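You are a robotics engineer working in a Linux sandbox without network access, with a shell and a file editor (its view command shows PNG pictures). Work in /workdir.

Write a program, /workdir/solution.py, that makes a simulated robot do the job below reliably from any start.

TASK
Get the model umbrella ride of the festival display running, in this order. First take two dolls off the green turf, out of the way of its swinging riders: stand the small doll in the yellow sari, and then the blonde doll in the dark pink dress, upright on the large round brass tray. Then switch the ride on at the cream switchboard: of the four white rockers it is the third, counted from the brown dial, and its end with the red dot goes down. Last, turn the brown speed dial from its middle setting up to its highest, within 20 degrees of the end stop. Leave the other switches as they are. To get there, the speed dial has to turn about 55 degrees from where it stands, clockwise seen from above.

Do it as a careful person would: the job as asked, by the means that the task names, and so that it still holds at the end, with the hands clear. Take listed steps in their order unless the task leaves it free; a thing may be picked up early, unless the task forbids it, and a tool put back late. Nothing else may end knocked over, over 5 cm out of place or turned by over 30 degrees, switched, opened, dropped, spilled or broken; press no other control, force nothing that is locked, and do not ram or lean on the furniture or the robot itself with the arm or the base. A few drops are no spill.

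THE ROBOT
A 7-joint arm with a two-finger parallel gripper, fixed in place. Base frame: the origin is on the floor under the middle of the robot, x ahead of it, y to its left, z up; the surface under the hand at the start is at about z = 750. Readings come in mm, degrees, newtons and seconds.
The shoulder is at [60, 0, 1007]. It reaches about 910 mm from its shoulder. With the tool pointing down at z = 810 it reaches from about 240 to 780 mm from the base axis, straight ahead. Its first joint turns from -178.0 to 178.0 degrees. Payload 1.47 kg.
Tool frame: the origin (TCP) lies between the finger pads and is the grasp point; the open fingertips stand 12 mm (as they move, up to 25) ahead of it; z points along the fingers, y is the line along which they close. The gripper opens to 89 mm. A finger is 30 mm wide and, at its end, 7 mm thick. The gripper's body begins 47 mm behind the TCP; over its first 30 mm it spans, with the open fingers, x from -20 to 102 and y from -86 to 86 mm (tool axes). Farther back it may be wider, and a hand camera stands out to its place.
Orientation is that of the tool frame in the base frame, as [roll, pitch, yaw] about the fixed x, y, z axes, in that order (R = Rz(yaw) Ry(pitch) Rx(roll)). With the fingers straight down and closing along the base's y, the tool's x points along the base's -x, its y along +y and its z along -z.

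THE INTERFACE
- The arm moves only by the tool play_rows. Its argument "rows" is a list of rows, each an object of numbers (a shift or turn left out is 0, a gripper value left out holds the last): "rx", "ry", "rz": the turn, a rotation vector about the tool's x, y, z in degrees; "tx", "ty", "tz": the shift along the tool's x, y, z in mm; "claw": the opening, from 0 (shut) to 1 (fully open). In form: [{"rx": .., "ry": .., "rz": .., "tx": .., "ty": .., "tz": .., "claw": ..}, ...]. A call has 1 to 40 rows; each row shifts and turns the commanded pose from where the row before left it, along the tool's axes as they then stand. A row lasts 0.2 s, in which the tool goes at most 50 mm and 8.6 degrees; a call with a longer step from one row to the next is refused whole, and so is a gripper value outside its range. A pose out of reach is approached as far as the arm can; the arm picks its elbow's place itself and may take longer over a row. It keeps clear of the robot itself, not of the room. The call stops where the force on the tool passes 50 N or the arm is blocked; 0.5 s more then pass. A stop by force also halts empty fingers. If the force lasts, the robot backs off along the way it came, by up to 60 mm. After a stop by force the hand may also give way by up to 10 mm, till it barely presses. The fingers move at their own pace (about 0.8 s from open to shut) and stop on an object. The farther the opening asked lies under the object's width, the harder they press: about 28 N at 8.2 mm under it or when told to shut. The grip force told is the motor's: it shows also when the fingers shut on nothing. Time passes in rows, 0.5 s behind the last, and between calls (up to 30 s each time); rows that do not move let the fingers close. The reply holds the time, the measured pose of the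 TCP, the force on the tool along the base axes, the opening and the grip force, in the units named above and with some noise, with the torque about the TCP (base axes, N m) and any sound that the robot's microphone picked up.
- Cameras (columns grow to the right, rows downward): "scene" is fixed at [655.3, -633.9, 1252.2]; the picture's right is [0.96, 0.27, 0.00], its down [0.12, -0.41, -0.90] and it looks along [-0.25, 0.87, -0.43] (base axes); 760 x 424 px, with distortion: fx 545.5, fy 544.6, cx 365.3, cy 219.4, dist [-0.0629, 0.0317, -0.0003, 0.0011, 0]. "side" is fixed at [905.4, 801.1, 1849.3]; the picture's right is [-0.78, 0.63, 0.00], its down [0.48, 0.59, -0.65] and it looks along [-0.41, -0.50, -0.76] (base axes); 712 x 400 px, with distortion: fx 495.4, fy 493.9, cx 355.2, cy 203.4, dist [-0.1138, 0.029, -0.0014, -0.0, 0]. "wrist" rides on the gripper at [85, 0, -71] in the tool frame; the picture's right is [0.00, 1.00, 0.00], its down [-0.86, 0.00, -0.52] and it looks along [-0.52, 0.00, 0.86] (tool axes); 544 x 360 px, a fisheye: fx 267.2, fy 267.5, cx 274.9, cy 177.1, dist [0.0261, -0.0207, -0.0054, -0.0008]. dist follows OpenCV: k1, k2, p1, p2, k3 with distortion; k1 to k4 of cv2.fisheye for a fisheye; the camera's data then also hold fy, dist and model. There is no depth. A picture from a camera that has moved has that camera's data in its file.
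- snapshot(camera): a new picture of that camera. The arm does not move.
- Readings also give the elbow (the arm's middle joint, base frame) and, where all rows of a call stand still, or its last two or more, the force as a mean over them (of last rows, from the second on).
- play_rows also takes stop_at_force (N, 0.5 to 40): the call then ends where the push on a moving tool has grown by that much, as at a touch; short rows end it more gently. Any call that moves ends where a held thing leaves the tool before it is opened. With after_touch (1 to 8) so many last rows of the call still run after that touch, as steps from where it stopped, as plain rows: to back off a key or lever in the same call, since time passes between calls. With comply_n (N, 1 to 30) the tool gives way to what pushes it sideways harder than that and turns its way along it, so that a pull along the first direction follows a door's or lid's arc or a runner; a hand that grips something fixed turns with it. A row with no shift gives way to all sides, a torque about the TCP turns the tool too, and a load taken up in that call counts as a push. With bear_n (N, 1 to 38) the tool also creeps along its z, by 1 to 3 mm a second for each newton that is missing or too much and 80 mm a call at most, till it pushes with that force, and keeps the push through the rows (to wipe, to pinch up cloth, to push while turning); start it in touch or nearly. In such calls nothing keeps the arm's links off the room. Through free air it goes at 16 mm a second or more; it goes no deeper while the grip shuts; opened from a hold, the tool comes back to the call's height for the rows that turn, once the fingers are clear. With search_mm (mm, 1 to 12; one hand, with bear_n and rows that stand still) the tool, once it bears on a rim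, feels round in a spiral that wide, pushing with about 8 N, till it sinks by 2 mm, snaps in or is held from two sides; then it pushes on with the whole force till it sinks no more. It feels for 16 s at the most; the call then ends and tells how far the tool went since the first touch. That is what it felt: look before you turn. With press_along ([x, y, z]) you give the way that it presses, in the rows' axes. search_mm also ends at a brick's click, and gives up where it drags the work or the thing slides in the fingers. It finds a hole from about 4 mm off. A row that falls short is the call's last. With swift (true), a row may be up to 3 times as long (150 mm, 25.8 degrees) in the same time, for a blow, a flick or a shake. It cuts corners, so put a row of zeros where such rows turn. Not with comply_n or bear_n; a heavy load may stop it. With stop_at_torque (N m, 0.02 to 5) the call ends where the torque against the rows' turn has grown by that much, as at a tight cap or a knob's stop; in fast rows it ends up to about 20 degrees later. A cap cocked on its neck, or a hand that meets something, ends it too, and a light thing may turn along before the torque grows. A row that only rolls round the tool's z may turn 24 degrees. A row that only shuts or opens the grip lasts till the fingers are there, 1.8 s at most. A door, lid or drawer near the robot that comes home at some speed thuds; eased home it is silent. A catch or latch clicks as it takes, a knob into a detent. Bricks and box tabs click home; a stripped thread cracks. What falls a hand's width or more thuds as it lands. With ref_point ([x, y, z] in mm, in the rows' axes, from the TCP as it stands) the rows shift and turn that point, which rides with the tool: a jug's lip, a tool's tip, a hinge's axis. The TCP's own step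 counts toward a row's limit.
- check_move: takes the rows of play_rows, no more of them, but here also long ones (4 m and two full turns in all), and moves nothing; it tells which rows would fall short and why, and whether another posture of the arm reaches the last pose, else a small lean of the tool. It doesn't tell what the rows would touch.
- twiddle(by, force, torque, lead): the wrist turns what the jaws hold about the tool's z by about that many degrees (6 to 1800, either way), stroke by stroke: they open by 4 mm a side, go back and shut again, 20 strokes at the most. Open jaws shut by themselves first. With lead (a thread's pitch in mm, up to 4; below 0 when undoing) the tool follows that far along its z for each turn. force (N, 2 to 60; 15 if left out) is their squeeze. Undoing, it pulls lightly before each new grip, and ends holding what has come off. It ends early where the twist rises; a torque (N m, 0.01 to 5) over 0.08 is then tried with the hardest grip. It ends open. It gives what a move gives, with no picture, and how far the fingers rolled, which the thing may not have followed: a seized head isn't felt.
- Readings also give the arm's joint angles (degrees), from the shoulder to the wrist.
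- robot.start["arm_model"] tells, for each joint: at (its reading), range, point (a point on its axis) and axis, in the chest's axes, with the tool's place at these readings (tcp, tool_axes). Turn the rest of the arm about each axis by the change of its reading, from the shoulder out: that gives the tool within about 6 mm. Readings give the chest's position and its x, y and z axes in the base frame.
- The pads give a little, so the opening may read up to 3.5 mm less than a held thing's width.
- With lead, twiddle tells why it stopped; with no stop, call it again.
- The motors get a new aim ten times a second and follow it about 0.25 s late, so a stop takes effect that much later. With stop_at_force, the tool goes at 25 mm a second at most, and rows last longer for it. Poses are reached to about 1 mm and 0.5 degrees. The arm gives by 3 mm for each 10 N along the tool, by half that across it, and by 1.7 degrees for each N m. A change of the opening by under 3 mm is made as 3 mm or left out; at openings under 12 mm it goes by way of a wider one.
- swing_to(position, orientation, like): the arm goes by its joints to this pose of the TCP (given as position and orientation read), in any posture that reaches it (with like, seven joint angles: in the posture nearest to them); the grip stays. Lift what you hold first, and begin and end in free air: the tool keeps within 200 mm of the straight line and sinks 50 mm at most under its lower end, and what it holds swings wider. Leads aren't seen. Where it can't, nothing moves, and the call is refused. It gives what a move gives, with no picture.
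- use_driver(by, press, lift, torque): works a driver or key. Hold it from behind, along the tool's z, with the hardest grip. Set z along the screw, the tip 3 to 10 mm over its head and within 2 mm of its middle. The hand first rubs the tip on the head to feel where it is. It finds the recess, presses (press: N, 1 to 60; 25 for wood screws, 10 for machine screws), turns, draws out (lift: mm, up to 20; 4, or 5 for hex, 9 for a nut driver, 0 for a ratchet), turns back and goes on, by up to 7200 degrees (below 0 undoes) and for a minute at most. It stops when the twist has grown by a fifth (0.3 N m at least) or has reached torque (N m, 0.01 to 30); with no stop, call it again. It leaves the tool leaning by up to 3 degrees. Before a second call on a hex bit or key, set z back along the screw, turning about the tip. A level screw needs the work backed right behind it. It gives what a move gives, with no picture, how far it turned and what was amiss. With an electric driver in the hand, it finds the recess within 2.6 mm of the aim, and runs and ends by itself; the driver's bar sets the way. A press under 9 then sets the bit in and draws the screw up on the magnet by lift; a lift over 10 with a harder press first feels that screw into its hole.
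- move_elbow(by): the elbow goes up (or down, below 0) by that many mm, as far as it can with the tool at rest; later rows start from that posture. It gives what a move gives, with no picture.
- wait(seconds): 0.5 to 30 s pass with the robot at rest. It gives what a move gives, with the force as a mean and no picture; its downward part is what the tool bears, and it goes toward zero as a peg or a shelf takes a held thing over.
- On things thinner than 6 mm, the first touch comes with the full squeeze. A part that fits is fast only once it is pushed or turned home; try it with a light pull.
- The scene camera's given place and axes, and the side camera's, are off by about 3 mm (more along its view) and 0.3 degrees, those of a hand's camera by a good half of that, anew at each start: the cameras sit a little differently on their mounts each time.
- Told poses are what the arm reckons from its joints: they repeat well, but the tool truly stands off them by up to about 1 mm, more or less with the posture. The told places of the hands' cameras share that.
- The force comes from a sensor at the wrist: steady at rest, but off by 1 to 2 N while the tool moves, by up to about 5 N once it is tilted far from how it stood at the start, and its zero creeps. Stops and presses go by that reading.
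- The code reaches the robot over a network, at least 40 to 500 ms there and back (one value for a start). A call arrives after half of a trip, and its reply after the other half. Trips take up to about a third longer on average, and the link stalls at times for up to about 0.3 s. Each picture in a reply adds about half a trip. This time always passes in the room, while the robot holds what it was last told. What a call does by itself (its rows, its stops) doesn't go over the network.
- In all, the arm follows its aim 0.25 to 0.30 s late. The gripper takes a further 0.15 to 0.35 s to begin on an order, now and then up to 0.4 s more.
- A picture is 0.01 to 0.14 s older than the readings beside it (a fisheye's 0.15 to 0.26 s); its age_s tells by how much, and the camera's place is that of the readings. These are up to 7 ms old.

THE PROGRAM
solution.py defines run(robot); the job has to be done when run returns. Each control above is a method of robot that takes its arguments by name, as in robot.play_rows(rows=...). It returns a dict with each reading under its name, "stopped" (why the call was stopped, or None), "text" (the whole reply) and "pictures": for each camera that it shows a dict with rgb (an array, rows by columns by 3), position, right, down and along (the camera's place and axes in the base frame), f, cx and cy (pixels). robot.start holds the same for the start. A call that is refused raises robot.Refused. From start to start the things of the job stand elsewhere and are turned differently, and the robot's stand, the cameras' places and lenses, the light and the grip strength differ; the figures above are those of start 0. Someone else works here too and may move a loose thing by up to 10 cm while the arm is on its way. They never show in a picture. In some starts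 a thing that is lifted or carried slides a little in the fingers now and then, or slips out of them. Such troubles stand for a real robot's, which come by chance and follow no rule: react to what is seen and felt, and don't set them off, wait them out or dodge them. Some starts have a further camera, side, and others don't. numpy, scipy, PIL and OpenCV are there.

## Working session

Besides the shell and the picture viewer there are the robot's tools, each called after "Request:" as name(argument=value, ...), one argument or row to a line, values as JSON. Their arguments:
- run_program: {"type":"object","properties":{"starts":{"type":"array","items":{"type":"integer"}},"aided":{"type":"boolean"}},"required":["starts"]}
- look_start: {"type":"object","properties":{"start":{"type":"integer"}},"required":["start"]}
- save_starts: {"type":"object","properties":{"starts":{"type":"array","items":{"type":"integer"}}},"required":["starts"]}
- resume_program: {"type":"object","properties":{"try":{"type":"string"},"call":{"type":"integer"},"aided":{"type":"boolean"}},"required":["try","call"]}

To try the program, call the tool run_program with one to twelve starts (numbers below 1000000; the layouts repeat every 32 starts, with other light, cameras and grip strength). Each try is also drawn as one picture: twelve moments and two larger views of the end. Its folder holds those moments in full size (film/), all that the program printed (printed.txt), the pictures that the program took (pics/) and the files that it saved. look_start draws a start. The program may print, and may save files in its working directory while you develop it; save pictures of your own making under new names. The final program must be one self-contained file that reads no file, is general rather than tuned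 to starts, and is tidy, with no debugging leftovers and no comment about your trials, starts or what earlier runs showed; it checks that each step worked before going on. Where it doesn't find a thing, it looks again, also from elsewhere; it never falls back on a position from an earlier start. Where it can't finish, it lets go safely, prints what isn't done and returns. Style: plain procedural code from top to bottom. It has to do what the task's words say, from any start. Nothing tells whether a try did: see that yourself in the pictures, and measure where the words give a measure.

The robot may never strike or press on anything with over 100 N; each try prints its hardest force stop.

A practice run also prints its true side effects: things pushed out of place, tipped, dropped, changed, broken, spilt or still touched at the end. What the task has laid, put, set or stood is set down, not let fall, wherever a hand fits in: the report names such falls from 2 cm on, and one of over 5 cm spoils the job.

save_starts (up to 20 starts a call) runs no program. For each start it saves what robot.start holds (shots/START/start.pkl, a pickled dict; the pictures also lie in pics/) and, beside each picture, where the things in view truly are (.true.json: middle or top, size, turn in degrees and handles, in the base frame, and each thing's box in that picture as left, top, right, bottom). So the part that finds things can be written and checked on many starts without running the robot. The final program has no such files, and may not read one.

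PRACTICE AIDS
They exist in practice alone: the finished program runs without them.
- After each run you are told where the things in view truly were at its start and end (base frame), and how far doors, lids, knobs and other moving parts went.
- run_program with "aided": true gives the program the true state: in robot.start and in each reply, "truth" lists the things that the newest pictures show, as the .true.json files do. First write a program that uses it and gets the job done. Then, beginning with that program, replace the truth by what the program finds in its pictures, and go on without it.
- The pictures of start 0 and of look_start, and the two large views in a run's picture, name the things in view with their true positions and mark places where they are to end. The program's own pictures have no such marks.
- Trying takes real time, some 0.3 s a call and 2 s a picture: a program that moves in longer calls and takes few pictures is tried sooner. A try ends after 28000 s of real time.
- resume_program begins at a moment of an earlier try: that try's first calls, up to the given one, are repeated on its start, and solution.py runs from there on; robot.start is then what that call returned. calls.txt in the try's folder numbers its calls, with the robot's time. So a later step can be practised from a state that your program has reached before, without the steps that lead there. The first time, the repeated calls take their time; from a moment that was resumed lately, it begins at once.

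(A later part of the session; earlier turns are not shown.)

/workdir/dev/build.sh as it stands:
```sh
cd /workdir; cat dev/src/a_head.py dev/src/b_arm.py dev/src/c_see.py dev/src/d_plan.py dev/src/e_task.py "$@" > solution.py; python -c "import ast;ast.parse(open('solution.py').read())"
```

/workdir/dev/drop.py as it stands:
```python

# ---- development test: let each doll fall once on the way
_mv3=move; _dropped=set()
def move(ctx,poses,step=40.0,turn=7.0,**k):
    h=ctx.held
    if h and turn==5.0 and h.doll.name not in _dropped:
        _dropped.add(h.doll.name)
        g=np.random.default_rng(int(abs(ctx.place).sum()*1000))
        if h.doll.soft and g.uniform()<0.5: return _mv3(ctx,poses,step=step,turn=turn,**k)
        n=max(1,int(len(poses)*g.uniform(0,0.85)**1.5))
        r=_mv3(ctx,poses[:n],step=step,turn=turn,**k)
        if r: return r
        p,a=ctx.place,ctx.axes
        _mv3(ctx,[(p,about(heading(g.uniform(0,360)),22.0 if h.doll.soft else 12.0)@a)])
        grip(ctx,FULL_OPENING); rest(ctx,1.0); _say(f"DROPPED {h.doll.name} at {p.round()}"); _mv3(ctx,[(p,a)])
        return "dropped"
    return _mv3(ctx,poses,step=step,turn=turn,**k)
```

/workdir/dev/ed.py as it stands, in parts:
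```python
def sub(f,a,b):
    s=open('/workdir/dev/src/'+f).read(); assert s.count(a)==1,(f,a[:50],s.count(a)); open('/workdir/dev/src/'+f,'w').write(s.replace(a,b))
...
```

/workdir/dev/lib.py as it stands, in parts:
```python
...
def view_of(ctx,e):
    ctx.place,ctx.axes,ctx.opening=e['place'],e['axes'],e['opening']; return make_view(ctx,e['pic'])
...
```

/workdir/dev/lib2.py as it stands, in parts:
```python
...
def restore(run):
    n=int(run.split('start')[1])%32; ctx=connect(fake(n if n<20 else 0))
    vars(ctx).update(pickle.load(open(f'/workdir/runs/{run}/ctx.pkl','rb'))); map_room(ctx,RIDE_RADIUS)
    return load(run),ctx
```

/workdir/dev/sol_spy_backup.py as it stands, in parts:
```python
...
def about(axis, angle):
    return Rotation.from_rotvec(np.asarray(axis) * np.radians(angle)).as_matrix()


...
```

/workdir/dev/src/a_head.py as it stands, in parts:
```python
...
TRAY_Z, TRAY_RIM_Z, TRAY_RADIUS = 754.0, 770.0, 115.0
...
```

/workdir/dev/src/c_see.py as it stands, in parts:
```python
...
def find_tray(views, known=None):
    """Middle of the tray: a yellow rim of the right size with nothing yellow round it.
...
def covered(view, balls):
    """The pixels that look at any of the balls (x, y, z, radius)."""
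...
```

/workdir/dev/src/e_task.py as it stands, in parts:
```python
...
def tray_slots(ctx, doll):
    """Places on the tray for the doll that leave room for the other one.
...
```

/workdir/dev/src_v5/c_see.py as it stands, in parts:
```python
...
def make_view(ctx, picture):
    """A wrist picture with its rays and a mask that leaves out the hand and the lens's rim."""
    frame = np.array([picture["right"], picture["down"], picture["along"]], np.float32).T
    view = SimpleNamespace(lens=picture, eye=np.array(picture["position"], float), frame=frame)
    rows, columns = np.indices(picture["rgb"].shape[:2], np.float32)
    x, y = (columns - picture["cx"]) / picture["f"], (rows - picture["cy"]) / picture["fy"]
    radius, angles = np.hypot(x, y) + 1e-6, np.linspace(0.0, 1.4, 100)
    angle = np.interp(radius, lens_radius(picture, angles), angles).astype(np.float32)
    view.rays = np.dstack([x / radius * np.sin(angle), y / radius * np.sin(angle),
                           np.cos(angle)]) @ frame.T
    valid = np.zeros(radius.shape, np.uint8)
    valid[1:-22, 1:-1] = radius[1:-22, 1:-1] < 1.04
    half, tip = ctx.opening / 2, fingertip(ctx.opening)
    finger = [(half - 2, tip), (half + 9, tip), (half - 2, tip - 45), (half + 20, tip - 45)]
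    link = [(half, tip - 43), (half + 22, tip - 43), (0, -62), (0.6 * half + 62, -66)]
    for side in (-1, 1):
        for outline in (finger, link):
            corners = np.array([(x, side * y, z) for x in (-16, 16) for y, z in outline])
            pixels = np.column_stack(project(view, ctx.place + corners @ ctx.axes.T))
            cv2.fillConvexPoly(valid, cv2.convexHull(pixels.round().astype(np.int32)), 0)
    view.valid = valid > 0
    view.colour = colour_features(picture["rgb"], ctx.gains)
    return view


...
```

Request:
run_program(
  starts=[1157,1163,1174,1109,1167,1186,1190,1197],
  aided=true,
)

```text
start 1157: the program crashed; ended at 6 s after 4 calls; force stops 0; side effects: none; picture: runs/037_start1157/film.png
truly, at the start (base frame, mm): yellow sari doll middle [559.0, 419.0, 841.0], turned 75.0 degrees; large brass tray middle [312.0, 386.0, 760.0], turned 154.0 degrees; blonde doll middle [864.0, 61.0, 842.0], turned 170.0 degrees; umbrella switch middle [574.0, 18.0, 802.0], turned to -0.0 degrees (shut 0.0, open 24.0); speed dial middle [575.0, -143.0, 813.0], turned to 60.0 degrees (shut 0.0, open 120.0); swing switch middle [574.0, 65.0, 802.0], turned to -0.0 degrees (shut 0.0, open 24.0); carousel switch middle [574.0, -29.0, 802.0], turned to -0.0 degrees (shut 0.0, open 24.0); lights switch middle [576.0, -76.0, 802.0], turned to 24.0 degrees (shut 0.0, open 24.0); small potted plant middle [658.0, 236.0, 825.0], turned -90.0 degrees; sponge middle [300.0, -190.0, 766.0]
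truly, at the end (base frame, mm): yellow sari doll middle [559.0, 419.0, 841.0], turned 75.0 degrees; large brass tray middle [312.0, 386.0, 760.0], turned 154.0 degrees; blonde doll middle [864.0, 61.0, 842.0], turned 170.0 degrees; umbrella switch middle [574.0, 18.0, 802.0], turned to -0.0 degrees (shut 0.0, open 24.0); speed dial middle [575.0, -143.0, 813.0], turned to 60.0 degrees (shut 0.0, open 120.0); spray bottle middle [400.0, -500.0, 885.0], turned 110.0 degrees; ride switchboard plug middle [596.0, -420.0, 835.0], turned -90.0 degrees; sponge middle [300.0, -190.0, 766.0]
truly, parts that move: umbrella switch turns from 0 (shut) to 24 (open) degrees: -0 at the start, -0 to -0 on the way, -0 at the end; speed dial turns from 0 (shut) to 120 (open) degrees: 60 at the start, 60 to 60 on the way, 60 at the end; swing switch turns from 0 (shut) to 24 (open) degrees: -0 at the start, -0 to -0 on the way, -0 at the end; carousel switch turns from 0 (shut) to 24 (open) degrees: -0 at the start, -0 to -0 on the way, -0 at the end; lights switch turns from 0 (shut) to 24 (open) degrees: 24 at the start, 24 to 24 on the way, 24 at the end
Traceback (most recent call last):
  File "solution.py", line 1772, in run
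    try: _run2(robot)
         ~~~~~^^^^^^^
  File "solution.py", line 1737, in run
    try: _run(_Spy(robot))
         ~~~~^^^^^^^^^^^^^
  File "solution.py", line 1675, in run
    step(ctx)
    ~~~~^^^^^
  File "solution.py", line 1711, in g
    try: r=f(*a,**k)
           ~^^^^^^^^
  File "solution.py", line 1120, in survey
    views += sweep(ctx, stations)
             ~~~~~^^^^^^^^^^^^^^^
  File "solution.py", line 1079, in sweep
    views.append(look(ctx))
                 ~~~~^^^^^
  File "solution.py", line 1063, in look
    return make_view(ctx, ctx.robot.snapshot(camera="wrist")["pictures"]["wrist"])
  File "solution.py", line 341, in make_view
    view.valid = (valid > 0) & ~covered(view, [(*ctx.place, half + 14.0)] if ctx.held else [])
                                ~~~~~~~^^^^^^^^^^^^^^^^^^^^^^^^^^^^^^^^^^^^^^^^^^^^^^^^^^^^^^^
  File "solution.py", line 749, in covered
    mask = np.zeros(view.valid.shape, bool)
                    ^^^^^^^^^^
AttributeError: 'types.SimpleNamespace' object has no attribute 'valid'

start 1163: the program crashed; ended at 6 s after 4 calls; force stops 0; side effects: none; picture: runs/037_start1163/film.png
truly, at the start (base frame, mm): yellow sari doll middle [683.0, 171.0, 841.0], turned 97.0 degrees; large brass tray middle [337.0, 98.0, 760.0], turned -122.0 degrees; blonde doll middle [893.0, -22.0, 842.0], turned 71.0 degrees; umbrella switch middle [574.0, -332.0, 802.0], turned to -0.0 degrees (shut 0.0, open 24.0); speed dial middle [575.0, -493.0, 813.0], turned to 60.0 degrees (shut 0.0, open 120.0); small potted plant middle [573.0, 53.0, 825.0], turned -90.0 degrees; umbrella ride canopy middle [812.0, 119.0, 1041.0], turned to -0.0 degrees (shut 0.0, open 360.0); rose-frocked doll rider middle [756.0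, 78.0, 868.0], turned to -0.0 degrees (shut -70.0, open 70.0)
truly, at the end (base frame, mm): yellow sari doll middle [683.0, 171.0, 841.0], turned 97.0 degrees; large brass tray middle [337.0, 98.0, 760.0], turned -122.0 degrees; blonde doll middle [893.0, -22.0, 842.0], turned 71.0 degrees; umbrella switch middle [574.0, -332.0, 802.0], turned to -0.0 degrees (shut 0.0, open 24.0); speed dial middle [575.0, -493.0, 813.0], turned to 60.0 degrees (shut 0.0, open 120.0); swing switch middle [574.0, -285.0, 802.0], turned to -0.0 degrees (shut 0.0, open 24.0); carousel switch middle [574.0, -379.0, 802.0], turned to -0.0 degrees (shut 0.0, open 24.0)
truly, parts that move: umbrella switch turns from 0 (shut) to 24 (open) degrees: -0 at the start, -0 to -0 on the way, -0 at the end; speed dial turns from 0 (shut) to 120 (open) degrees: 60 at the start, 60 to 60 on the way, 60 at the end; umbrella ride canopy turns from 0 (shut) to 360 (open) degrees: -0 at the start, -0 to -0 on the way, -0 at the end; rose-frocked doll rider turns from -70 (shut) to 70 (open) degrees: -0 at the start, -0 to -0 on the way, -0 at the end; swing switch turns from 0 (shut) to 24 (open) degrees: -0 at the start, -0 to -0 on the way, -0 at the end; carousel switch turns from 0 (shut) to 24 (open) degrees: -0 at the start, -0 to -0 on the way, -0 at the end; lights switch turns from 0 (shut) to 24 (open) degrees: 24 at the start, 24 to 24 on the way, 24 at the end
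Traceback (most recent call last):
  File "solution.py", line 1772, in run
    try: _run2(robot)
         ~~~~~^^^^^^^
  File "solution.py", line 1737, in run
    try: _run(_Spy(robot))
         ~~~~^^^^^^^^^^^^^
  File "solution.py", line 1675, in run
    step(ctx)
    ~~~~^^^^^
  File "solution.py", line 1711, in g
    try: r=f(*a,**k)
           ~^^^^^^^^
  File "solution.py", line 1120, in survey
    views += sweep(ctx, stations)
             ~~~~~^^^^^^^^^^^^^^^
  File "solution.py", line 1079, in sweep
    views.append(look(ctx))
                 ~~~~^^^^^
  File "solution.py", line 1063, in look
    return make_view(ctx, ctx.robot.snapshot(camera="wrist")["pictures"]["wrist"])
  File "solution.py", line 341, in make_view
    view.valid = (valid > 0) & ~covered(view, [(*ctx.place, half + 14.0)] if ctx.held else [])
                                ~~~~~~~^^^^^^^^^^^^^^^^^^^^^^^^^^^^^^^^^^^^^^^^^^^^^^^^^^^^^^^
  File "solution.py", line 749, in covered
    mask = np.zeros(view.valid.shape, bool)
                    ^^^^^^^^^^
AttributeError: 'types.SimpleNamespace' object has no attribute 'valid'

start 1174: the program crashed; ended at 8 s after 4 calls; force stops 0; side effects: none; picture: runs/037_start1174/film.png
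truly, at the start (base frame, mm): yellow sari doll middle [653.0, 310.0, 841.0], turned 163.0 degrees; large brass tray middle [333.0, -47.0, 760.0], turned 132.0 degrees; blonde doll middle [844.0, -164.0, 842.0], turned 35.0 degrees; umbrella switch middle [574.0, -232.0, 802.0], turned to -0.0 degrees (shut 0.0, open 24.0); speed dial middle [575.0, -393.0, 813.0], turned to 60.0 degrees (shut 0.0, open 120.0); lights switch middle [576.0, -326.0, 802.0], turned to 24.0 degrees (shut 0.0, open 24.0); carousel switch middle [574.0, -279.0, 802.0], turned to -0.0 degrees (shut 0.0, open 24.0); swing switch middle [574.0, -185.0, 802.0], turned to -0.0 degrees (shut 0.0, open 24.0); sponge middle [300.0, -440.0, 766.0]; ride switchboard cord middle [569.0, -574.0, 765.0]; small potted plant middle [573.0, 26.0, 825.0], turned -90.0 degrees; ride switchboard plug middle [596.0, -670.0, 835.0], turned -90.0 degrees
truly, at the end (base frame, mm): yellow sari doll middle [653.0, 310.0, 841.0], turned 163.0 degrees; large brass tray middle [333.0, -47.0, 760.0], turned 132.0 degrees; blonde doll middle [844.0, -164.0, 842.0], turned 35.0 degrees; umbrella switch middle [574.0, -232.0, 802.0], turned to -0.0 degrees (shut 0.0, open 24.0); speed dial middle [575.0, -393.0, 813.0], turned to 60.0 degrees (shut 0.0, open 120.0); carousel switch middle [574.0, -279.0, 802.0], turned to -0.0 degrees (shut 0.0, open 24.0); lights switch middle [576.0, -326.0, 802.0], turned to 24.0 degrees (shut 0.0, open 24.0); sponge middle [300.0, -440.0, 766.0]; swing switch middle [574.0, -185.0, 802.0], turned to -0.0 degrees (shut 0.0, open 24.0)
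truly, parts that move: umbrella switch turns from 0 (shut) to 24 (open) degrees: -0 at the start, -0 to -0 on the way, -0 at the end; speed dial turns from 0 (shut) to 120 (open) degrees: 60 at the start, 60 to 60 on the way, 60 at the end; lights switch turns from 0 (shut) to 24 (open) degrees: 24 at the start, 24 to 24 on the way, 24 at the end; carousel switch turns from 0 (shut) to 24 (open) degrees: -0 at the start, -0 to -0 on the way, -0 at the end; swing switch turns from 0 (shut) to 24 (open) degrees: -0 at the start, -0 to -0 on the way, -0 at the end
Traceback (most recent call last):
  File "solution.py", line 1772, in run
    try: _run2(robot)
         ~~~~~^^^^^^^
  File "solution.py", line 1737, in run
    try: _run(_Spy(robot))
         ~~~~^^^^^^^^^^^^^
  File "solution.py", line 1675, in run
    step(ctx)
    ~~~~^^^^^
  File "solution.py", line 1711, in g
    try: r=f(*a,**k)
           ~^^^^^^^^
  File "solution.py", line 1120, in survey
    views += sweep(ctx, stations)
             ~~~~~^^^^^^^^^^^^^^^
  File "solution.py", line 1079, in sweep
    views.append(look(ctx))
                 ~~~~^^^^^
  File "solution.py", line 1063, in look
    return make_view(ctx, ctx.robot.snapshot(camera="wrist")["pictures"]["wrist"])
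  File "solution.py", line 341, in make_view
    view.valid = (valid > 0) & ~covered(view, [(*ctx.place, half + 14.0)] if ctx.held else [])
                                ~~~~~~~^^^^^^^^^^^^^^^^^^^^^^^^^^^^^^^^^^^^^^^^^^^^^^^^^^^^^^^
  File "solution.py", line 749, in covered
    mask = np.zeros(view.valid.shape, bool)
                    ^^^^^^^^^^
AttributeError: 'types.SimpleNamespace' object has no attribute 'valid'

start 1109: the program crashed; ended at 7 s after 4 calls; force stops 0; side effects: none; picture: runs/037_start1109/film.png
truly, at the start (base frame, mm): yellow sari doll middle [691.0, 401.0, 841.0], turned 8.0 degrees; large brass tray middle [363.0, 112.0, 760.0], turned -71.0 degrees; blonde doll middle [874.0, -135.0, 842.0], turned -17.0 degrees; umbrella switch middle [574.0, -232.0, 802.0], turned to -0.0 degrees (shut 0.0, open 24.0); speed dial middle [575.0, -393.0, 813.0], turned to 60.0 degrees (shut 0.0, open 120.0); umbrella ride canopy middle [812.0, 219.0, 1041.0], turned to -0.0 degrees (shut 0.0, open 360.0); blue-frocked doll rider middle [756.0, 259.0, 868.0], turned to -0.0 degrees (shut -70.0, open 70.0); rose-frocked doll rider middle [756.0, 178.0, 868.0], turned to -0.0 degrees (shut -70.0, open 70.0); small potted plant middle [573.0, 25.0, 825.0], turned -90.0 degrees; black-hatted doll rider middle [833.0, 284.0, 884.0], turned to 0.0 degrees (shut -70.0, open 70.0); floral-frocked doll rider middle [833.0, 153.0, 868.0], turned to -0.0 degrees (shut -70.0, open 70.0)
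truly, at the end (base frame, mm): yellow sari doll middle [691.0, 401.0, 841.0], turned 8.0 degrees; large brass tray middle [363.0, 112.0, 760.0], turned -71.0 degrees; blonde doll middle [874.0, -135.0, 842.0], turned -17.0 degrees; umbrella switch middle [574.0, -232.0, 802.0], turned to -0.0 degrees (shut 0.0, open 24.0); speed dial middle [575.0, -393.0, 813.0], turned to 60.0 degrees (shut 0.0, open 120.0); carousel switch middle [574.0, -279.0, 802.0], turned to -0.0 degrees (shut 0.0, open 24.0); lights switch middle [575.0, -326.0, 802.0], turned to 24.0 degrees (shut 0.0, open 24.0); sponge middle [300.0, -440.0, 766.0]; swing switch middle [574.0, -185.0, 802.0], turned to -0.0 degrees (shut 0.0, open 24.0)
truly, parts that move: umbrella switch turns from 0 (shut) to 24 (open) degrees: -0 at the start, -0 to -0 on the way, -0 at the end; speed dial turns from 0 (shut) to 120 (open) degrees: 60 at the start, 60 to 60 on the way, 60 at the end; umbrella ride canopy turns from 0 (shut) to 360 (open) degrees: -0 at the start, -0 to -0 on the way, -0 at the end; blue-frocked doll rider turns from -70 (shut) to 70 (open) degrees: -0 at the start, -0 to -0 on the way, -0 at the end; rose-frocked doll rider turns from -70 (shut) to 70 (open) degrees: -0 at the start, -0 to -0 on the way, -0 at the end; black-hatted doll rider turns from -70 (shut) to 70 (open) degrees: 0 at the start, 0 to 0 on the way, 0 at the end; floral-frocked doll rider turns from -70 (shut) to 70 (open) degrees: -0 at the start, -0 to -0 on the way, -0 at the end; carousel switch turns from 0 (shut) to 24 (open) degrees: -0 at the start, -0 to -0 on the way, -0 at the end
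Traceback (most recent call last):
  File "solution.py", line 1772, in run
    try: _run2(robot)
         ~~~~~^^^^^^^
  File "solution.py", line 1737, in run
    try: _run(_Spy(robot))
         ~~~~^^^^^^^^^^^^^
  File "solution.py", line 1675, in run
    step(ctx)
    ~~~~^^^^^
  File "solution.py", line 1711, in g
    try: r=f(*a,**k)
           ~^^^^^^^^
  File "solution.py", line 1120, in survey
    views += sweep(ctx, stations)
             ~~~~~^^^^^^^^^^^^^^^
  File "solution.py", line 1079, in sweep
    views.append(look(ctx))
                 ~~~~^^^^^
  File "solution.py", line 1063, in look
    return make_view(ctx, ctx.robot.snapshot(camera="wrist")["pictures"]["wrist"])
  File "solution.py", line 341, in make_view
    view.valid = (valid > 0) & ~covered(view, [(*ctx.place, half + 14.0)] if ctx.held else [])
                                ~~~~~~~^^^^^^^^^^^^^^^^^^^^^^^^^^^^^^^^^^^^^^^^^^^^^^^^^^^^^^^
  File "solution.py", line 749, in covered
    mask = np.zeros(view.valid.shape, bool)
                    ^^^^^^^^^^
AttributeError: 'types.SimpleNamespace' object has no attribute 'valid'

start 1167: the program crashed; ended at 6 s after 4 calls; force stops 0; side effects: none; picture: runs/037_start1167/film.png
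truly, at the start (base frame, mm): yellow sari doll middle [534.0, 639.0, 841.0], turned -57.0 degrees; large brass tray middle [379.0, 242.0, 760.0], turned 88.0 degrees; blonde doll middle [803.0, 123.0, 842.0], turned 18.0 degrees; umbrella switch middle [574.0, 68.0, 802.0], turned to -0.0 degrees (shut 0.0, open 24.0); speed dial middle [575.0, -93.0, 813.0], turned to 60.0 degrees (shut 0.0, open 120.0); small potted plant middle [573.0, 422.0, 825.0], turned -90.0 degrees
truly, at the end (base frame, mm): yellow sari doll middle [534.0, 639.0, 841.0], turned -57.0 degrees; large brass tray middle [379.0, 242.0, 760.0], turned 88.0 degrees; blonde doll middle [803.0, 123.0, 842.0], turned 18.0 degrees; umbrella switch middle [574.0, 68.0, 802.0], turned to -0.0 degrees (shut 0.0, open 24.0); speed dial middle [575.0, -93.0, 813.0], turned to 60.0 degrees (shut 0.0, open 120.0); spray bottle trigger middle [412.0, -485.0, 975.0], turned to -0.0 degrees (shut 0.0, open 20.0); spray bottle middle [400.0, -450.0, 885.0], turned 110.0 degrees; ride switchboard plug middle [596.0, -370.0, 835.0], turned -90.0 degrees; sponge middle [300.0, -140.0, 766.0]
truly, parts that move: umbrella switch turns from 0 (shut) to 24 (open) degrees: -0 at the start, -0 to -0 on the way, -0 at the end; speed dial turns from 0 (shut) to 120 (open) degrees: 60 at the start, 60 to 60 on the way, 60 at the end; spray bottle trigger turns from 0 (shut) to 20 (open) degrees: -0 at the start, -0 to -0 on the way, -0 at the end
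Traceback (most recent call last):
  File "solution.py", line 1772, in run
    try: _run2(robot)
         ~~~~~^^^^^^^
  File "solution.py", line 1737, in run
    try: _run(_Spy(robot))
         ~~~~^^^^^^^^^^^^^
  File "solution.py", line 1675, in run
    step(ctx)
    ~~~~^^^^^
  File "solution.py", line 1711, in g
    try: r=f(*a,**k)
           ~^^^^^^^^
  File "solution.py", line 1120, in survey
    views += sweep(ctx, stations)
             ~~~~~^^^^^^^^^^^^^^^
  File "solution.py", line 1079, in sweep
    views.append(look(ctx))
                 ~~~~^^^^^
  File "solution.py", line 1063, in look
    return make_view(ctx, ctx.robot.snapshot(camera="wrist")["pictures"]["wrist"])
  File "solution.py", line 341, in make_view
    view.valid = (valid > 0) & ~covered(view, [(*ctx.place, half + 14.0)] if ctx.held else [])
                                ~~~~~~~^^^^^^^^^^^^^^^^^^^^^^^^^^^^^^^^^^^^^^^^^^^^^^^^^^^^^^^
  File "solution.py", line 749, in covered
    mask = np.zeros(view.valid.shape, bool)
                    ^^^^^^^^^^
AttributeError: 'types.SimpleNamespace' object has no attribute 'valid'

start 1186: the program crashed; ended at 5 s after 4 calls; force stops 0; side effects: none; picture: runs/037_start1186/film.png
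truly, at the start (base frame, mm): yellow sari doll middle [622.0, 311.0, 841.0], turned -40.0 degrees; large brass tray middle [302.0, -194.0, 760.0], turned -93.0 degrees; blonde doll middle [883.0, -121.0, 842.0], turned -26.0 degrees; umbrella switch middle [574.0, -332.0, 802.0], turned to -0.0 degrees (shut 0.0, open 24.0); speed dial middle [575.0, -493.0, 813.0], turned to 60.0 degrees (shut 0.0, open 120.0); sponge middle [300.0, -540.0, 766.0]
truly, at the end (base frame, mm): yellow sari doll middle [622.0, 311.0, 841.0], turned -40.0 degrees; large brass tray middle [302.0, -194.0, 760.0], turned -93.0 degrees; blonde doll middle [883.0, -121.0, 842.0], turned -26.0 degrees; umbrella switch middle [574.0, -332.0, 802.0], turned to -0.0 degrees (shut 0.0, open 24.0); speed dial middle [575.0, -493.0, 813.0], turned to 60.0 degrees (shut 0.0, open 120.0); swing switch middle [574.0, -285.0, 802.0], turned to -0.0 degrees (shut 0.0, open 24.0); carousel switch middle [574.0, -379.0, 802.0], turned to -0.0 degrees (shut 0.0, open 24.0); lights switch middle [575.0, -426.0, 802.0], turned to 24.0 degrees (shut 0.0, open 24.0)
truly, parts that move: umbrella switch turns from 0 (shut) to 24 (open) degrees: -0 at the start, -0 to -0 on the way, -0 at the end; speed dial turns from 0 (shut) to 120 (open) degrees: 60 at the start, 60 to 60 on the way, 60 at the end; swing switch turns from 0 (shut) to 24 (open) degrees: -0 at the start, -0 to -0 on the way, -0 at the end; carousel switch turns from 0 (shut) to 24 (open) degrees: -0 at the start, -0 to -0 on the way, -0 at the end; lights switch turns from 0 (shut) to 24 (open) degrees: 24 at the start, 24 to 24 on the way, 24 at the end
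Traceback (most recent call last):
  File "solution.py", line 1772, in run
    try: _run2(robot)
         ~~~~~^^^^^^^
  File "solution.py", line 1737, in run
    try: _run(_Spy(robot))
         ~~~~^^^^^^^^^^^^^
  File "solution.py", line 1675, in run
    step(ctx)
    ~~~~^^^^^
  File "solution.py", line 1711, in g
    try: r=f(*a,**k)
           ~^^^^^^^^
  File "solution.py", line 1120, in survey
    views += sweep(ctx, stations)
             ~~~~~^^^^^^^^^^^^^^^
  File "solution.py", line 1079, in sweep
    views.append(look(ctx))
                 ~~~~^^^^^
  File "solution.py", line 1063, in look
    return make_view(ctx, ctx.robot.snapshot(camera="wrist")["pictures"]["wrist"])
  File "solution.py", line 341, in make_view
    view.valid = (valid > 0) & ~covered(view, [(*ctx.place, half + 14.0)] if ctx.held else [])
                                ~~~~~~~^^^^^^^^^^^^^^^^^^^^^^^^^^^^^^^^^^^^^^^^^^^^^^^^^^^^^^^
  File "solution.py", line 749, in covered
    mask = np.zeros(view.valid.shape, bool)
                    ^^^^^^^^^^
AttributeError: 'types.SimpleNamespace' object has no attribute 'valid'

start 1190: the program crashed; ended at 7 s after 4 calls; force stops 0; side effects: none; picture: runs/037_start1190/film.png
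truly, at the start (base frame, mm): yellow sari doll middle [609.0, 333.0, 841.0], turned 124.0 degrees; large brass tray middle [298.0, 103.0, 760.0], turned 177.0 degrees; blonde doll middle [779.0, 6.0, 842.0], turned 38.0 degrees; umbrella switch middle [574.0, -232.0, 802.0], turned to -0.0 degrees (shut 0.0, open 24.0); speed dial middle [575.0, -393.0, 813.0], turned to 60.0 degrees (shut 0.0, open 120.0); small potted plant middle [535.0, -14.0, 825.0], turned -90.0 degrees; swing switch middle [574.0, -185.0, 802.0], turned to -0.0 degrees (shut 0.0, open 24.0); blonde doll's right arm middle [764.0, -28.0, 851.0], turned to 62.0 degrees (shut 0.0, open 130.0); carousel switch middle [574.0, -279.0, 802.0], turned to -0.0 degrees (shut 0.0, open 24.0); rose-frocked doll rider middle [756.0, 178.0, 868.0], turned to -0.0 degrees (shut -70.0, open 70.0); blonde doll's left arm middle [798.0, 17.0, 841.0], turned to 6.0 degrees (shut 0.0, open 130.0); lights switch middle [575.0, -326.0, 802.0], turned to 24.0 degrees (shut 0.0, open 24.0); umbrella ride canopy middle [812.0, 219.0, 1041.0], turned to -0.0 degrees (shut 0.0, open 360.0)
truly, at the end (base frame, mm): yellow sari doll middle [609.0, 333.0, 841.0], turned 124.0 degrees; large brass tray middle [298.0, 103.0, 760.0], turned 177.0 degrees; blonde doll middle [779.0, 6.0, 842.0], turned 38.0 degrees; umbrella switch middle [574.0, -232.0, 802.0], turned to -0.0 degrees (shut 0.0, open 24.0); speed dial middle [575.0, -393.0, 813.0], turned to 60.0 degrees (shut 0.0, open 120.0); carousel switch middle [574.0, -279.0, 802.0], turned to -0.0 degrees (shut 0.0, open 24.0); lights switch middle [575.0, -326.0, 802.0], turned to 24.0 degrees (shut 0.0, open 24.0); sponge middle [300.0, -440.0, 766.0];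 swing switch middle [574.0, -185.0, 802.0], turned to -0.0 degrees (shut 0.0, open 24.0)
truly, parts that move: umbrella switch turns from 0 (shut) to 24 (open) degrees: -0 at the start, -0 to -0 on the way, -0 at the end; speed dial turns from 0 (shut) to 120 (open) degrees: 60 at the start, 60 to 60 on the way, 60 at the end; swing switch turns from 0 (shut) to 24 (open) degrees: -0 at the start, -0 to -0 on the way, -0 at the end; blonde doll's right arm turns from 0 (shut) to 130 (open) degrees: 62 at the start, 62 to 62 on the way, 62 at the end; carousel switch turns from 0 (shut) to 24 (open) degrees: -0 at the start, -0 to -0 on the way, -0 at the end; rose-frocked doll rider turns from -70 (shut) to 70 (open) degrees: -0 at the start, -0 to -0 on the way, -0 at the end; blonde doll's left arm turns from 0 (shut) to 130 (open) degrees: 6 at the start, 6 to 6 on the way, 6 at the end; lights switch turns from 0 (shut) to 24 (open) degrees: 24 at the start, 24 to 24 on the way, 24 at the end
Traceback (most recent call last):
  File "solution.py", line 1772, in run
    try: _run2(robot)
         ~~~~~^^^^^^^
  File "solution.py", line 1737, in run
    try: _run(_Spy(robot))
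         ~~~~^^^^^^^^^^^^^
  File "solution.py", line 1675, in run
    step(ctx)
    ~~~~^^^^^
  File "solution.py", line 1711, in g
    try: r=f(*a,**k)
           ~^^^^^^^^
  File "solution.py", line 1120, in survey
    views += sweep(ctx, stations)
             ~~~~~^^^^^^^^^^^^^^^
  File "solution.py", line 1079, in sweep
    views.append(look(ctx))
                 ~~~~^^^^^
  File "solution.py", line 1063, in look
    return make_view(ctx, ctx.robot.snapshot(camera="wrist")["pictures"]["wrist"])
  File "solution.py", line 341, in make_view
    view.valid = (valid > 0) & ~covered(view, [(*ctx.place, half + 14.0)] if ctx.held else [])
                                ~~~~~~~^^^^^^^^^^^^^^^^^^^^^^^^^^^^^^^^^^^^^^^^^^^^^^^^^^^^^^^
  File "solution.py", line 749, in covered
    mask = np.zeros(view.valid.shape, bool)
                    ^^^^^^^^^^
AttributeError: 'types.SimpleNamespace' object has no attribute 'valid'

start 1197: the program crashed; ended at 7 s after 4 calls; force stops 0; side effects: none; picture: runs/037_start1197/film.png
truly, at the start (base frame, mm): yellow sari doll middle [534.0, 527.0, 841.0], turned 179.0 degrees; large brass tray middle [368.0, 57.0, 760.0], turned -6.0 degrees; blonde doll middle [898.0, -74.0, 842.0], turned -110.0 degrees; umbrella switch middle [574.0, -132.0, 802.0], turned to -0.0 degrees (shut 0.0, open 24.0); speed dial middle [575.0, -293.0, 813.0], turned to 60.0 degrees (shut 0.0, open 120.0); small potted plant middle [573.0, 135.0, 825.0], turned -90.0 degrees
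truly, at the end (base frame, mm): yellow sari doll middle [534.0, 527.0, 841.0], turned 179.0 degrees; large brass tray middle [368.0, 57.0, 760.0], turned -6.0 degrees; blonde doll middle [898.0, -74.0, 842.0], turned -110.0 degrees; umbrella switch middle [574.0, -132.0, 802.0], turned to -0.0 degrees (shut 0.0, open 24.0); speed dial middle [575.0, -293.0, 813.0], turned to 60.0 degrees (shut 0.0, open 120.0); sponge middle [300.0, -340.0, 766.0]; spray bottle trigger middle [412.0, -685.0, 975.0], turned to -0.0 degrees (shut 0.0, open 20.0); lights switch middle [575.0, -226.0, 802.0], turned to 24.0 degrees (shut 0.0, open 24.0); carousel switch middle [574.0, -179.0, 802.0], turned to -0.0 degrees (shut 0.0, open 24.0)
truly, parts that move: umbrella switch turns from 0 (shut) to 24 (open) degrees: -0 at the start, -0 to -0 on the way, -0 at the end; speed dial turns from 0 (shut) to 120 (open) degrees: 60 at the start, 60 to 60 on the way, 60 at the end; lights switch turns from 0 (shut) to 24 (open) degrees: 24 at the start, 24 to 24 on the way, 24 at the end; carousel switch turns from 0 (shut) to 24 (open) degrees: -0 at the start, -0 to -0 on the way, -0 at the end; spray bottle trigger turns from 0 (shut) to 20 (open) degrees: -0 at the start, -0 to -0 on the way, -0 at the end
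Traceback (most recent call last):
  File "solution.py", line 1772, in run
    try: _run2(robot)
         ~~~~~^^^^^^^
  File "solution.py", line 1737, in run
    try: _run(_Spy(robot))
         ~~~~^^^^^^^^^^^^^
  File "solution.py", line 1675, in run
    step(ctx)
    ~~~~^^^^^
  File "solution.py", line 1711, in g
    try: r=f(*a,**k)
           ~^^^^^^^^
  File "solution.py", line 1120, in survey
    views += sweep(ctx, stations)
             ~~~~~^^^^^^^^^^^^^^^
  File "solution.py", line 1079, in sweep
    views.append(look(ctx))
                 ~~~~^^^^^
  File "solution.py", line 1063, in look
    return make_view(ctx, ctx.robot.snapshot(camera="wrist")["pictures"]["wrist"])
  File "solution.py", line 341, in make_view
    view.valid = (valid > 0) & ~covered(view, [(*ctx.place, half + 14.0)] if ctx.held else [])
                                ~~~~~~~^^^^^^^^^^^^^^^^^^^^^^^^^^^^^^^^^^^^^^^^^^^^^^^^^^^^^^^
  File "solution.py", line 749, in covered
    mask = np.zeros(view.valid.shape, bool)
                    ^^^^^^^^^^
AttributeError: 'types.SimpleNamespace' object has no attribute 'valid'
```

```bash
cd /workdir/dev && python - <<'E'
from ed import *
sub('c_see.py','''    view.valid = (valid > 0) & ~covered(view, [(*ctx.place, half + 14.0)] if ctx.held else [])
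''','''    view.valid = valid > 0
    if ctx.held:
        view.valid &= ~covered(view, [(*ctx.place, half + 14.0)])
''')
E
cat > t34.py <<'E'
from lib2 import *
for run,ii in (('036_start1163',(29,)),('036_start1174',(34,35)),('029_start659',(21,22))):
    L,ctx=restore(run); ctx.held=True
    for i in ii:
        T={t['name']:t for e in L[:i+1] for t in e['truth']}; tray=np.array([*T['large brass tray']['centre'][:2],TRAY_Z])
        old=np.array([*[t for e in L[:8] for t in e['truth'] if 'tray' in t['name']][0]['centre'][:2],TRAY_Z])
        print(run,i,old,tray,find_tray([view_of(ctx,L[i])],old))
ctx.held=None; d=ctx.dolls; d[1].pose.place=np.array([800.,0,756]); print(tray_slots(ctx,d[0])); d[0].pose.turn=about([1,0,0],90); print(tray_slots(ctx,d[0]))
E
python t34.py; cd /workdir && sh dev/build.sh dev/spy.py dev/drop.py
```

```text
036_start1163 29 [337.  98. 754.] [337.  98. 754.] [337.  98. 754.]
036_start1174 34 [333. -47. 754.] [333. -47. 754.] [333. -47. 754.]
036_start1174 35 [333. -47. 754.] [333. -47. 754.] [333. -47. 754.]
029_start659 21 [ 352. -212.  754.] [ 356. -276.  754.] [ 359. -275.  754.]
029_start659 22 [ 352. -212.  754.] [ 356. -276.  754.] [ 359. -275.  754.]
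[[ 316.37880407 -297.07789976  754.        ]
 [ 326.50026314 -310.32374702  754.        ]
 [ 340.54167011 -319.30902908  754.        ]]
[[ 359. -275.  754.]
 [ 359. -275.  754.]
 [ 359. -275.  754.]]
```

Request:
run_program(
  starts=[1157,1163,1174,1109,1167,1190],
  aided=true,
)

```text
start 1157: the program ran to its end; ended at 265 s after 177 calls; force stops 1, the hardest at 50 N; side effects: doll pink tipped; doll pink was dropped, not set down; picture: runs/038_start1157/film.png
truly, at the start (base frame, mm): yellow sari doll middle [559.0, 419.0, 841.0], turned 75.0 degrees; large brass tray middle [312.0, 386.0, 760.0], turned 154.0 degrees; blonde doll middle [864.0, 61.0, 842.0], turned 170.0 degrees; umbrella switch middle [574.0, 18.0, 802.0], turned to -0.0 degrees (shut 0.0, open 24.0); speed dial middle [575.0, -143.0, 813.0], turned to 60.0 degrees (shut 0.0, open 120.0); swing switch middle [574.0, 65.0, 802.0], turned to -0.0 degrees (shut 0.0, open 24.0); carousel switch middle [574.0, -29.0, 802.0], turned to -0.0 degrees (shut 0.0, open 24.0); lights switch middle [576.0, -76.0, 802.0], turned to 24.0 degrees (shut 0.0, open 24.0); small potted plant middle [658.0, 236.0, 825.0], turned -90.0 degrees; sponge middle [300.0, -190.0, 766.0]
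truly, at the end (base frame, mm): yellow sari doll middle [281.0, 413.0, 839.0], turned 50.0 degrees; large brass tray middle [312.0, 386.0, 760.0], turned 154.0 degrees; blonde doll middle [1008.0, 14.0, 785.0], turned -96.0 degrees; umbrella switch middle [574.0, 18.0, 802.0], turned to -0.0 degrees (shut 0.0, open 24.0); speed dial middle [575.0, -143.0, 813.0], turned to 60.0 degrees (shut 0.0, open 120.0)
truly, parts that move: umbrella switch turns from 0 (shut) to 24 (open) degrees: -0 at the start, -0 to -0 on the way, -0 at the end; speed dial turns from 0 (shut) to 120 (open) degrees: 60 at the start, 60 to 60 on the way, 60 at the end; swing switch turns from 0 (shut) to 24 (open) degrees: -0 at the start, -0 to -0 on the way, -0 at the end; carousel switch turns from 0 (shut) to 24 (open) degrees: -0 at the start, -0 to -0 on the way, -0 at the end; lights switch turns from 0 (shut) to 24 (open) degrees: 24 at the start, 24 to 24 on the way, 24 at the end; umbrella ride canopy turns from 0 (shut) to 360 (open) degrees: -0 at the start, -0 to -0 on the way, -0 at the end; blue-frocked doll rider turns from -70 (shut) to 70 (open) degrees: -0 at the start, -0 to -0 on the way, -0 at the end; rose-frocked doll rider turns from -70 (shut) to 70 (open) degrees: -0 at the start, -0 to -0 on the way, -0 at the end
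While standing the blonde doll on the tray: there is no way to take the blonde doll.
While standing the blonde doll on the tray: there is no way to take the blonde doll.
While standing the blonde doll on the tray: there is no way to take the blonde doll.
While standing the blonde doll on the tray: there is no way to take the blonde doll.
Not done: standing the blonde doll on the tray; switching the ride on; turning the dial up; taking the hand clear.

start 1163: the program ran to its end; ended at 429 s after 281 calls; force stops 0; side effects: none; picture: runs/038_start1163/film.png
truly, at the start (base frame, mm): yellow sari doll middle [683.0, 171.0, 841.0], turned 97.0 degrees; large brass tray middle [337.0, 98.0, 760.0], turned -122.0 degrees; blonde doll middle [893.0, -22.0, 842.0], turned 71.0 degrees; umbrella switch middle [574.0, -332.0, 802.0], turned to -0.0 degrees (shut 0.0, open 24.0); speed dial middle [575.0, -493.0, 813.0], turned to 60.0 degrees (shut 0.0, open 120.0); small potted plant middle [573.0, 53.0, 825.0], turned -90.0 degrees; umbrella ride canopy middle [812.0, 119.0, 1041.0], turned to -0.0 degrees (shut 0.0, open 360.0); rose-frocked doll rider middle [756.0, 78.0, 868.0], turned to -0.0 degrees (shut -70.0, open 70.0)
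truly, at the end (base frame, mm): yellow sari doll middle [303.0, 129.0, 839.0], turned 49.0 degrees; large brass tray middle [337.0, 98.0, 760.0], turned -122.0 degrees; blonde doll middle [401.0, 70.0, 840.0], turned 137.0 degrees; umbrella switch middle [576.0, -332.0, 802.0], turned to 24.0 degrees (shut 0.0, open 24.0); speed dial middle [575.0, -493.0, 813.0], turned to 114.5 degrees (shut 0.0, open 120.0); swing switch middle [574.0, -285.0, 802.0], turned to -0.0 degrees (shut 0.0, open 24.0); carousel switch middle [574.0, -379.0, 802.0], turned to -0.0 degrees (shut 0.0, open 24.0); lights switch middle [576.0, -426.0, 802.0], turned to 24.0 degrees (shut 0.0, open 24.0)
truly, parts that move: umbrella switch turns from 0 (shut) to 24 (open) degrees: -0 at the start, -0 to 24 on the way, 24 at the end; speed dial turns from 0 (shut) to 120 (open) degrees: 60 at the start, 60 to 114.5 on the way, 114.5 at the end; umbrella ride canopy turns from 0 (shut) to 360 (open) degrees: -0 at the start, -0 to 2388.2 on the way, 2388.2 at the end; rose-frocked doll rider turns from -70 (shut) to 70 (open) degrees: -0 at the start, -0.9 to 3.2 on the way, 3.2 at the end; swing switch turns from 0 (shut) to 24 (open) degrees: -0 at the start, -0 to -0 on the way, -0 at the end; carousel switch turns from 0 (shut) to 24 (open) degrees: -0 at the start, -0 to -0 on the way, -0 at the end; canopy tassel turns from -60 (shut) to 60 (open) degrees: 0 at the start, 0 to 0 on the way, 0 at the end; blue-frocked doll rider turns from -70 (shut) to 70 (open) degrees: -0 at the start, -0 to 3.2 on the way, 3.2 at the end
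The job is done.

start 1174: the program ran to its end; ended at 516 s after 269 calls; force stops 1, the hardest at 50 N; side effects: none; picture: runs/038_start1174/film.png
truly, at the start (base frame, mm): yellow sari doll middle [653.0, 310.0, 841.0], turned 163.0 degrees; large brass tray middle [333.0, -47.0, 760.0], turned 132.0 degrees; blonde doll middle [844.0, -164.0, 842.0], turned 35.0 degrees; umbrella switch middle [574.0, -232.0, 802.0], turned to -0.0 degrees (shut 0.0, open 24.0); speed dial middle [575.0, -393.0, 813.0], turned to 60.0 degrees (shut 0.0, open 120.0); lights switch middle [576.0, -326.0, 802.0], turned to 24.0 degrees (shut 0.0, open 24.0); carousel switch middle [574.0, -279.0, 802.0], turned to -0.0 degrees (shut 0.0, open 24.0); swing switch middle [574.0, -185.0, 802.0], turned to -0.0 degrees (shut 0.0, open 24.0); sponge middle [300.0, -440.0, 766.0]; ride switchboard cord middle [569.0, -574.0, 765.0]; small potted plant middle [573.0, 26.0, 825.0], turned -90.0 degrees; ride switchboard plug middle [596.0, -670.0, 835.0], turned -90.0 degrees
truly, at the end (base frame, mm): yellow sari doll middle [360.0, -12.0, 839.0], turned 49.0 degrees; large brass tray middle [333.0, -47.0, 760.0], turned 132.0 degrees; blonde doll middle [302.0, -96.0, 840.0], turned 159.0 degrees; umbrella switch middle [576.0, -232.0, 802.0], turned to 24.0 degrees (shut 0.0, open 24.0); speed dial middle [575.0, -393.0, 813.0], turned to 114.2 degrees (shut 0.0, open 120.0); blonde doll's right arm middle [337.0, -96.0, 843.0], turned to 38.1 degrees (shut 0.0, open 130.0); blonde doll's left arm middle [282.0, -86.0, 839.0], turned to 3.8 degrees (shut 0.0, open 130.0); carousel switch middle [574.0, -279.0, 802.0], turned to -0.0 degrees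 (shut 0.0, open 24.0); swing switch middle [574.0, -185.0, 802.0], turned to 0.1 degrees (shut 0.0, open 24.0); lights switch middle [576.0, -326.0, 802.0], turned to 24.0 degrees (shut 0.0, open 24.0)
truly, parts that move: umbrella switch turns from 0 (shut) to 24 (open) degrees: -0 at the start, -0 to 24 on the way, 24 at the end; speed dial turns from 0 (shut) to 120 (open) degrees: 60 at the start, 60 to 114.3 on the way, 114.2 at the end; lights switch turns from 0 (shut) to 24 (open) degrees: 24 at the start, 24 to 24 on the way, 24 at the end; carousel switch turns from 0 (shut) to 24 (open) degrees: -0 at the start, -0 to -0 on the way, -0 at the end; swing switch turns from 0 (shut) to 24 (open) degrees: -0 at the start, -0 to 0.1 on the way, 0.1 at the end; canopy tassel turns from -60 (shut) to 60 (open) degrees: 0 at the start, 0 to 0 on the way, 0 at the end; umbrella ride canopy turns from 0 (shut) to 360 (open) degrees: -0 at the start, -0 to 3460.7 on the way, 3460.7 at the end; rose-frocked doll rider turns from -70 (shut) to 70 (open) degrees: -0 at the start, -0 to 3.2 on the way, 3.2 at the end
The job is done.

start 1109: the program ran to its end; ended at 529 s after 275 calls; force stops 0; side effects: none; picture: runs/038_start1109/film.png
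truly, at the start (base frame, mm): yellow sari doll middle [691.0, 401.0, 841.0], turned 8.0 degrees; large brass tray middle [363.0, 112.0, 760.0], turned -71.0 degrees; blonde doll middle [874.0, -135.0, 842.0], turned -17.0 degrees; umbrella switch middle [574.0, -232.0, 802.0], turned to -0.0 degrees (shut 0.0, open 24.0); speed dial middle [575.0, -393.0, 813.0], turned to 60.0 degrees (shut 0.0, open 120.0); umbrella ride canopy middle [812.0, 219.0, 1041.0], turned to -0.0 degrees (shut 0.0, open 360.0); blue-frocked doll rider middle [756.0, 259.0, 868.0], turned to -0.0 degrees (shut -70.0, open 70.0); rose-frocked doll rider middle [756.0, 178.0, 868.0], turned to -0.0 degrees (shut -70.0, open 70.0); small potted plant middle [573.0, 25.0, 825.0], turned -90.0 degrees; black-hatted doll rider middle [833.0, 284.0, 884.0], turned to 0.0 degrees (shut -70.0, open 70.0); floral-frocked doll rider middle [833.0, 153.0, 868.0], turned to -0.0 degrees (shut -70.0, open 70.0)
truly, at the end (base frame, mm): yellow sari doll middle [359.0, 161.0, 839.0], turned -66.0 degrees; large brass tray middle [363.0, 112.0, 760.0], turned -71.0 degrees; blonde doll middle [378.0, 61.0, 840.0], turned -13.0 degrees; umbrella switch middle [575.0, -232.0, 802.0], turned to 24.0 degrees (shut 0.0, open 24.0); speed dial middle [575.0, -393.0, 813.0], turned to 114.3 degrees (shut 0.0, open 120.0); carousel switch middle [574.0, -279.0, 802.0], turned to -0.0 degrees (shut 0.0, open 24.0); swing switch middle [574.0, -185.0, 802.0], turned to -0.0 degrees (shut 0.0, open 24.0); lights switch middle [575.0, -326.0, 802.0], turned to 24.0 degrees (shut 0.0, open 24.0)
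truly, parts that move: umbrella switch turns from 0 (shut) to 24 (open) degrees: -0 at the start, -0 to 24 on the way, 24 at the end; speed dial turns from 0 (shut) to 120 (open) degrees: 60 at the start, 60 to 114.3 on the way, 114.3 at the end; umbrella ride canopy turns from 0 (shut) to 360 (open) degrees: -0 at the start, -0 to 3103.6 on the way, 3103.6 at the end; blue-frocked doll rider turns from -70 (shut) to 70 (open) degrees: -0 at the start, -0 to 3.7 on the way, 3.2 at the end; rose-frocked doll rider turns from -70 (shut) to 70 (open) degrees: -0 at the start, -1 to 3.2 on the way, 3.2 at the end; black-hatted doll rider turns from -70 (shut) to 70 (open) degrees: 0 at the start, 0 to 3.6 on the way, 3.6 at the end; floral-frocked doll rider turns from -70 (shut) to 70 (open) degrees: -0 at the start, -0 to 3.2 on the way, 3.2 at the end; carousel switch turns from 0 (shut) to 24 (open) degrees: -0 at the start, -0 to -0 on the way, -0 at the end
The job is done.

start 1167: the program ran to its end; ended at 430 s after 252 calls; force stops 0; side effects: none; picture: runs/038_start1167/film.png
truly, at the start (base frame, mm): yellow sari doll middle [534.0, 639.0, 841.0], turned -57.0 degrees; large brass tray middle [379.0, 242.0, 760.0], turned 88.0 degrees; blonde doll middle [803.0, 123.0, 842.0], turned 18.0 degrees; umbrella switch middle [574.0, 68.0, 802.0], turned to -0.0 degrees (shut 0.0, open 24.0); speed dial middle [575.0, -93.0, 813.0], turned to 60.0 degrees (shut 0.0, open 120.0); small potted plant middle [573.0, 422.0, 825.0], turned -90.0 degrees
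truly, at the end (base frame, mm): yellow sari doll middle [363.0, 301.0, 839.0], turned -135.0 degrees; large brass tray middle [379.0, 242.0, 760.0], turned 88.0 degrees; blonde doll middle [410.0, 202.0, 840.0], turned 47.0 degrees; umbrella switch middle [576.0, 68.0, 802.0], turned to 24.0 degrees (shut 0.0, open 24.0); speed dial middle [575.0, -93.0, 813.0], turned to 114.1 degrees (shut 0.0, open 120.0); lights switch middle [576.0, -26.0, 802.0], turned to 24.0 degrees (shut 0.0, open 24.0); carousel switch middle [574.0, 21.0, 802.0], turned to -0.0 degrees (shut 0.0, open 24.0); blonde doll's right arm middle [399.0, 167.0, 846.0], turned to 50.2 degrees (shut 0.0, open 130.0); swing switch middle [575.0, 115.0, 802.0], turned to -0.0 degrees (shut 0.0, open 24.0); blonde doll's left arm middle [426.0, 217.0, 839.0], turned to 0.0 degrees (shut 0.0, open 130.0)
truly, parts that move: umbrella switch turns from 0 (shut) to 24 (open) degrees: -0 at the start, -0 to 24 on the way, 24 at the end; speed dial turns from 0 (shut) to 120 (open) degrees: 60 at the start, 60 to 114.1 on the way, 114.1 at the end; spray bottle trigger turns from 0 (shut) to 20 (open) degrees: -0 at the start, -0 to -0 on the way, -0 at the end; lights switch turns from 0 (shut) to 24 (open) degrees: 24 at the start, 24 to 24 on the way, 24 at the end; carousel switch turns from 0 (shut) to 24 (open) degrees: -0 at the start, -0 to -0 on the way, -0 at the end; swing switch turns from 0 (shut) to 24 (open) degrees: -0 at the start, -0 to -0 on the way, -0 at the end; blonde doll's right arm turns from 0 (shut) to 130 (open) degrees: 62 at the start, 50.2 to 62 on the way, 50.2 at the end; umbrella ride canopy turns from 0 (shut) to 360 (open) degrees: -0 at the start, -0 to 2087.5 on the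 way, 2087.5 at the end
The job is done.

start 1190: the program ran to its end; ended at 381 s after 226 calls; force stops 0; side effects: none; picture: runs/038_start1190/film.png
truly, at the start (base frame, mm): yellow sari doll middle [609.0, 333.0, 841.0], turned 124.0 degrees; large brass tray middle [298.0, 103.0, 760.0], turned 177.0 degrees; blonde doll middle [779.0, 6.0, 842.0], turned 38.0 degrees; umbrella switch middle [574.0, -232.0, 802.0], turned to -0.0 degrees (shut 0.0, open 24.0); speed dial middle [575.0, -393.0, 813.0], turned to 60.0 degrees (shut 0.0, open 120.0); small potted plant middle [535.0, -14.0, 825.0], turned -90.0 degrees; swing switch middle [574.0, -185.0, 802.0], turned to -0.0 degrees (shut 0.0, open 24.0); blonde doll's right arm middle [764.0, -28.0, 851.0], turned to 62.0 degrees (shut 0.0, open 130.0); carousel switch middle [574.0, -279.0, 802.0], turned to -0.0 degrees (shut 0.0, open 24.0); rose-frocked doll rider middle [756.0, 178.0, 868.0], turned to -0.0 degrees (shut -70.0, open 70.0); blonde doll's left arm middle [798.0, 17.0, 841.0], turned to 6.0 degrees (shut 0.0, open 130.0); lights switch middle [575.0, -326.0, 802.0], turned to 24.0 degrees (shut 0.0, open 24.0); umbrella ride canopy middle [812.0, 219.0, 1041.0], turned to -0.0 degrees (shut 0.0, open 360.0)
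truly, at the end (base frame, mm): yellow sari doll middle [300.0, 158.0, 839.0], turned -118.0 degrees; large brass tray middle [298.0, 103.0, 760.0], turned 177.0 degrees; blonde doll middle [319.0, 57.0, 840.0], turned 155.0 degrees; umbrella switch middle [575.0, -232.0, 802.0], turned to 24.0 degrees (shut 0.0, open 24.0); speed dial middle [575.0, -393.0, 813.0], turned to 114.6 degrees (shut 0.0, open 120.0); carousel switch middle [574.0, -279.0, 802.0], turned to -0.0 degrees (shut 0.0, open 24.0); swing switch middle [574.0, -185.0, 802.0], turned to -0.0 degrees (shut 0.0, open 24.0); lights switch middle [575.0, -326.0, 802.0], turned to 24.0 degrees (shut 0.0, open 24.0); small potted plant middle [535.0, -14.0, 825.0], turned -90.0 degrees
truly, parts that move: umbrella switch turns from 0 (shut) to 24 (open) degrees: -0 at the start, -0 to 24 on the way, 24 at the end; speed dial turns from 0 (shut) to 120 (open) degrees: 60 at the start, 60 to 114.6 on the way, 114.6 at the end; swing switch turns from 0 (shut) to 24 (open) degrees: -0 at the start, -0 to -0 on the way, -0 at the end; blonde doll's right arm turns from 0 (shut) to 130 (open) degrees: 62 at the start, 53.9 to 62 on the way, 53.9 at the end; carousel switch turns from 0 (shut) to 24 (open) degrees: -0 at the start, -0 to -0 on the way, -0 at the end; rose-frocked doll rider turns from -70 (shut) to 70 (open) degrees: -0 at the start, -0 to 3.2 on the way, 3.2 at the end; blonde doll's left arm turns from 0 (shut) to 130 (open) degrees: 6 at the start, 4.6 to 6 on the way, 4.6 at the end; lights switch turns from 0 (shut) to 24 (open) degrees: 24 at the start, 24 to 24 on the way, 24 at the end
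The job is done.
```

```bash
cd /workdir && sh dev/build.sh dev/spy.py && grep -c DROPPED solution.py; python -c "print([ (n,n%32) for n in (2016,2049,2083,2116,2151,2185,2218,2253,2286,2321,2355,2390)])"
```

```text
0
[(2016, 0), (2049, 1), (2083, 3), (2116, 4), (2151, 7), (2185, 9), (2218, 10), (2253, 13), (2286, 14), (2321, 17), (2355, 19), (2390, 22)]
```

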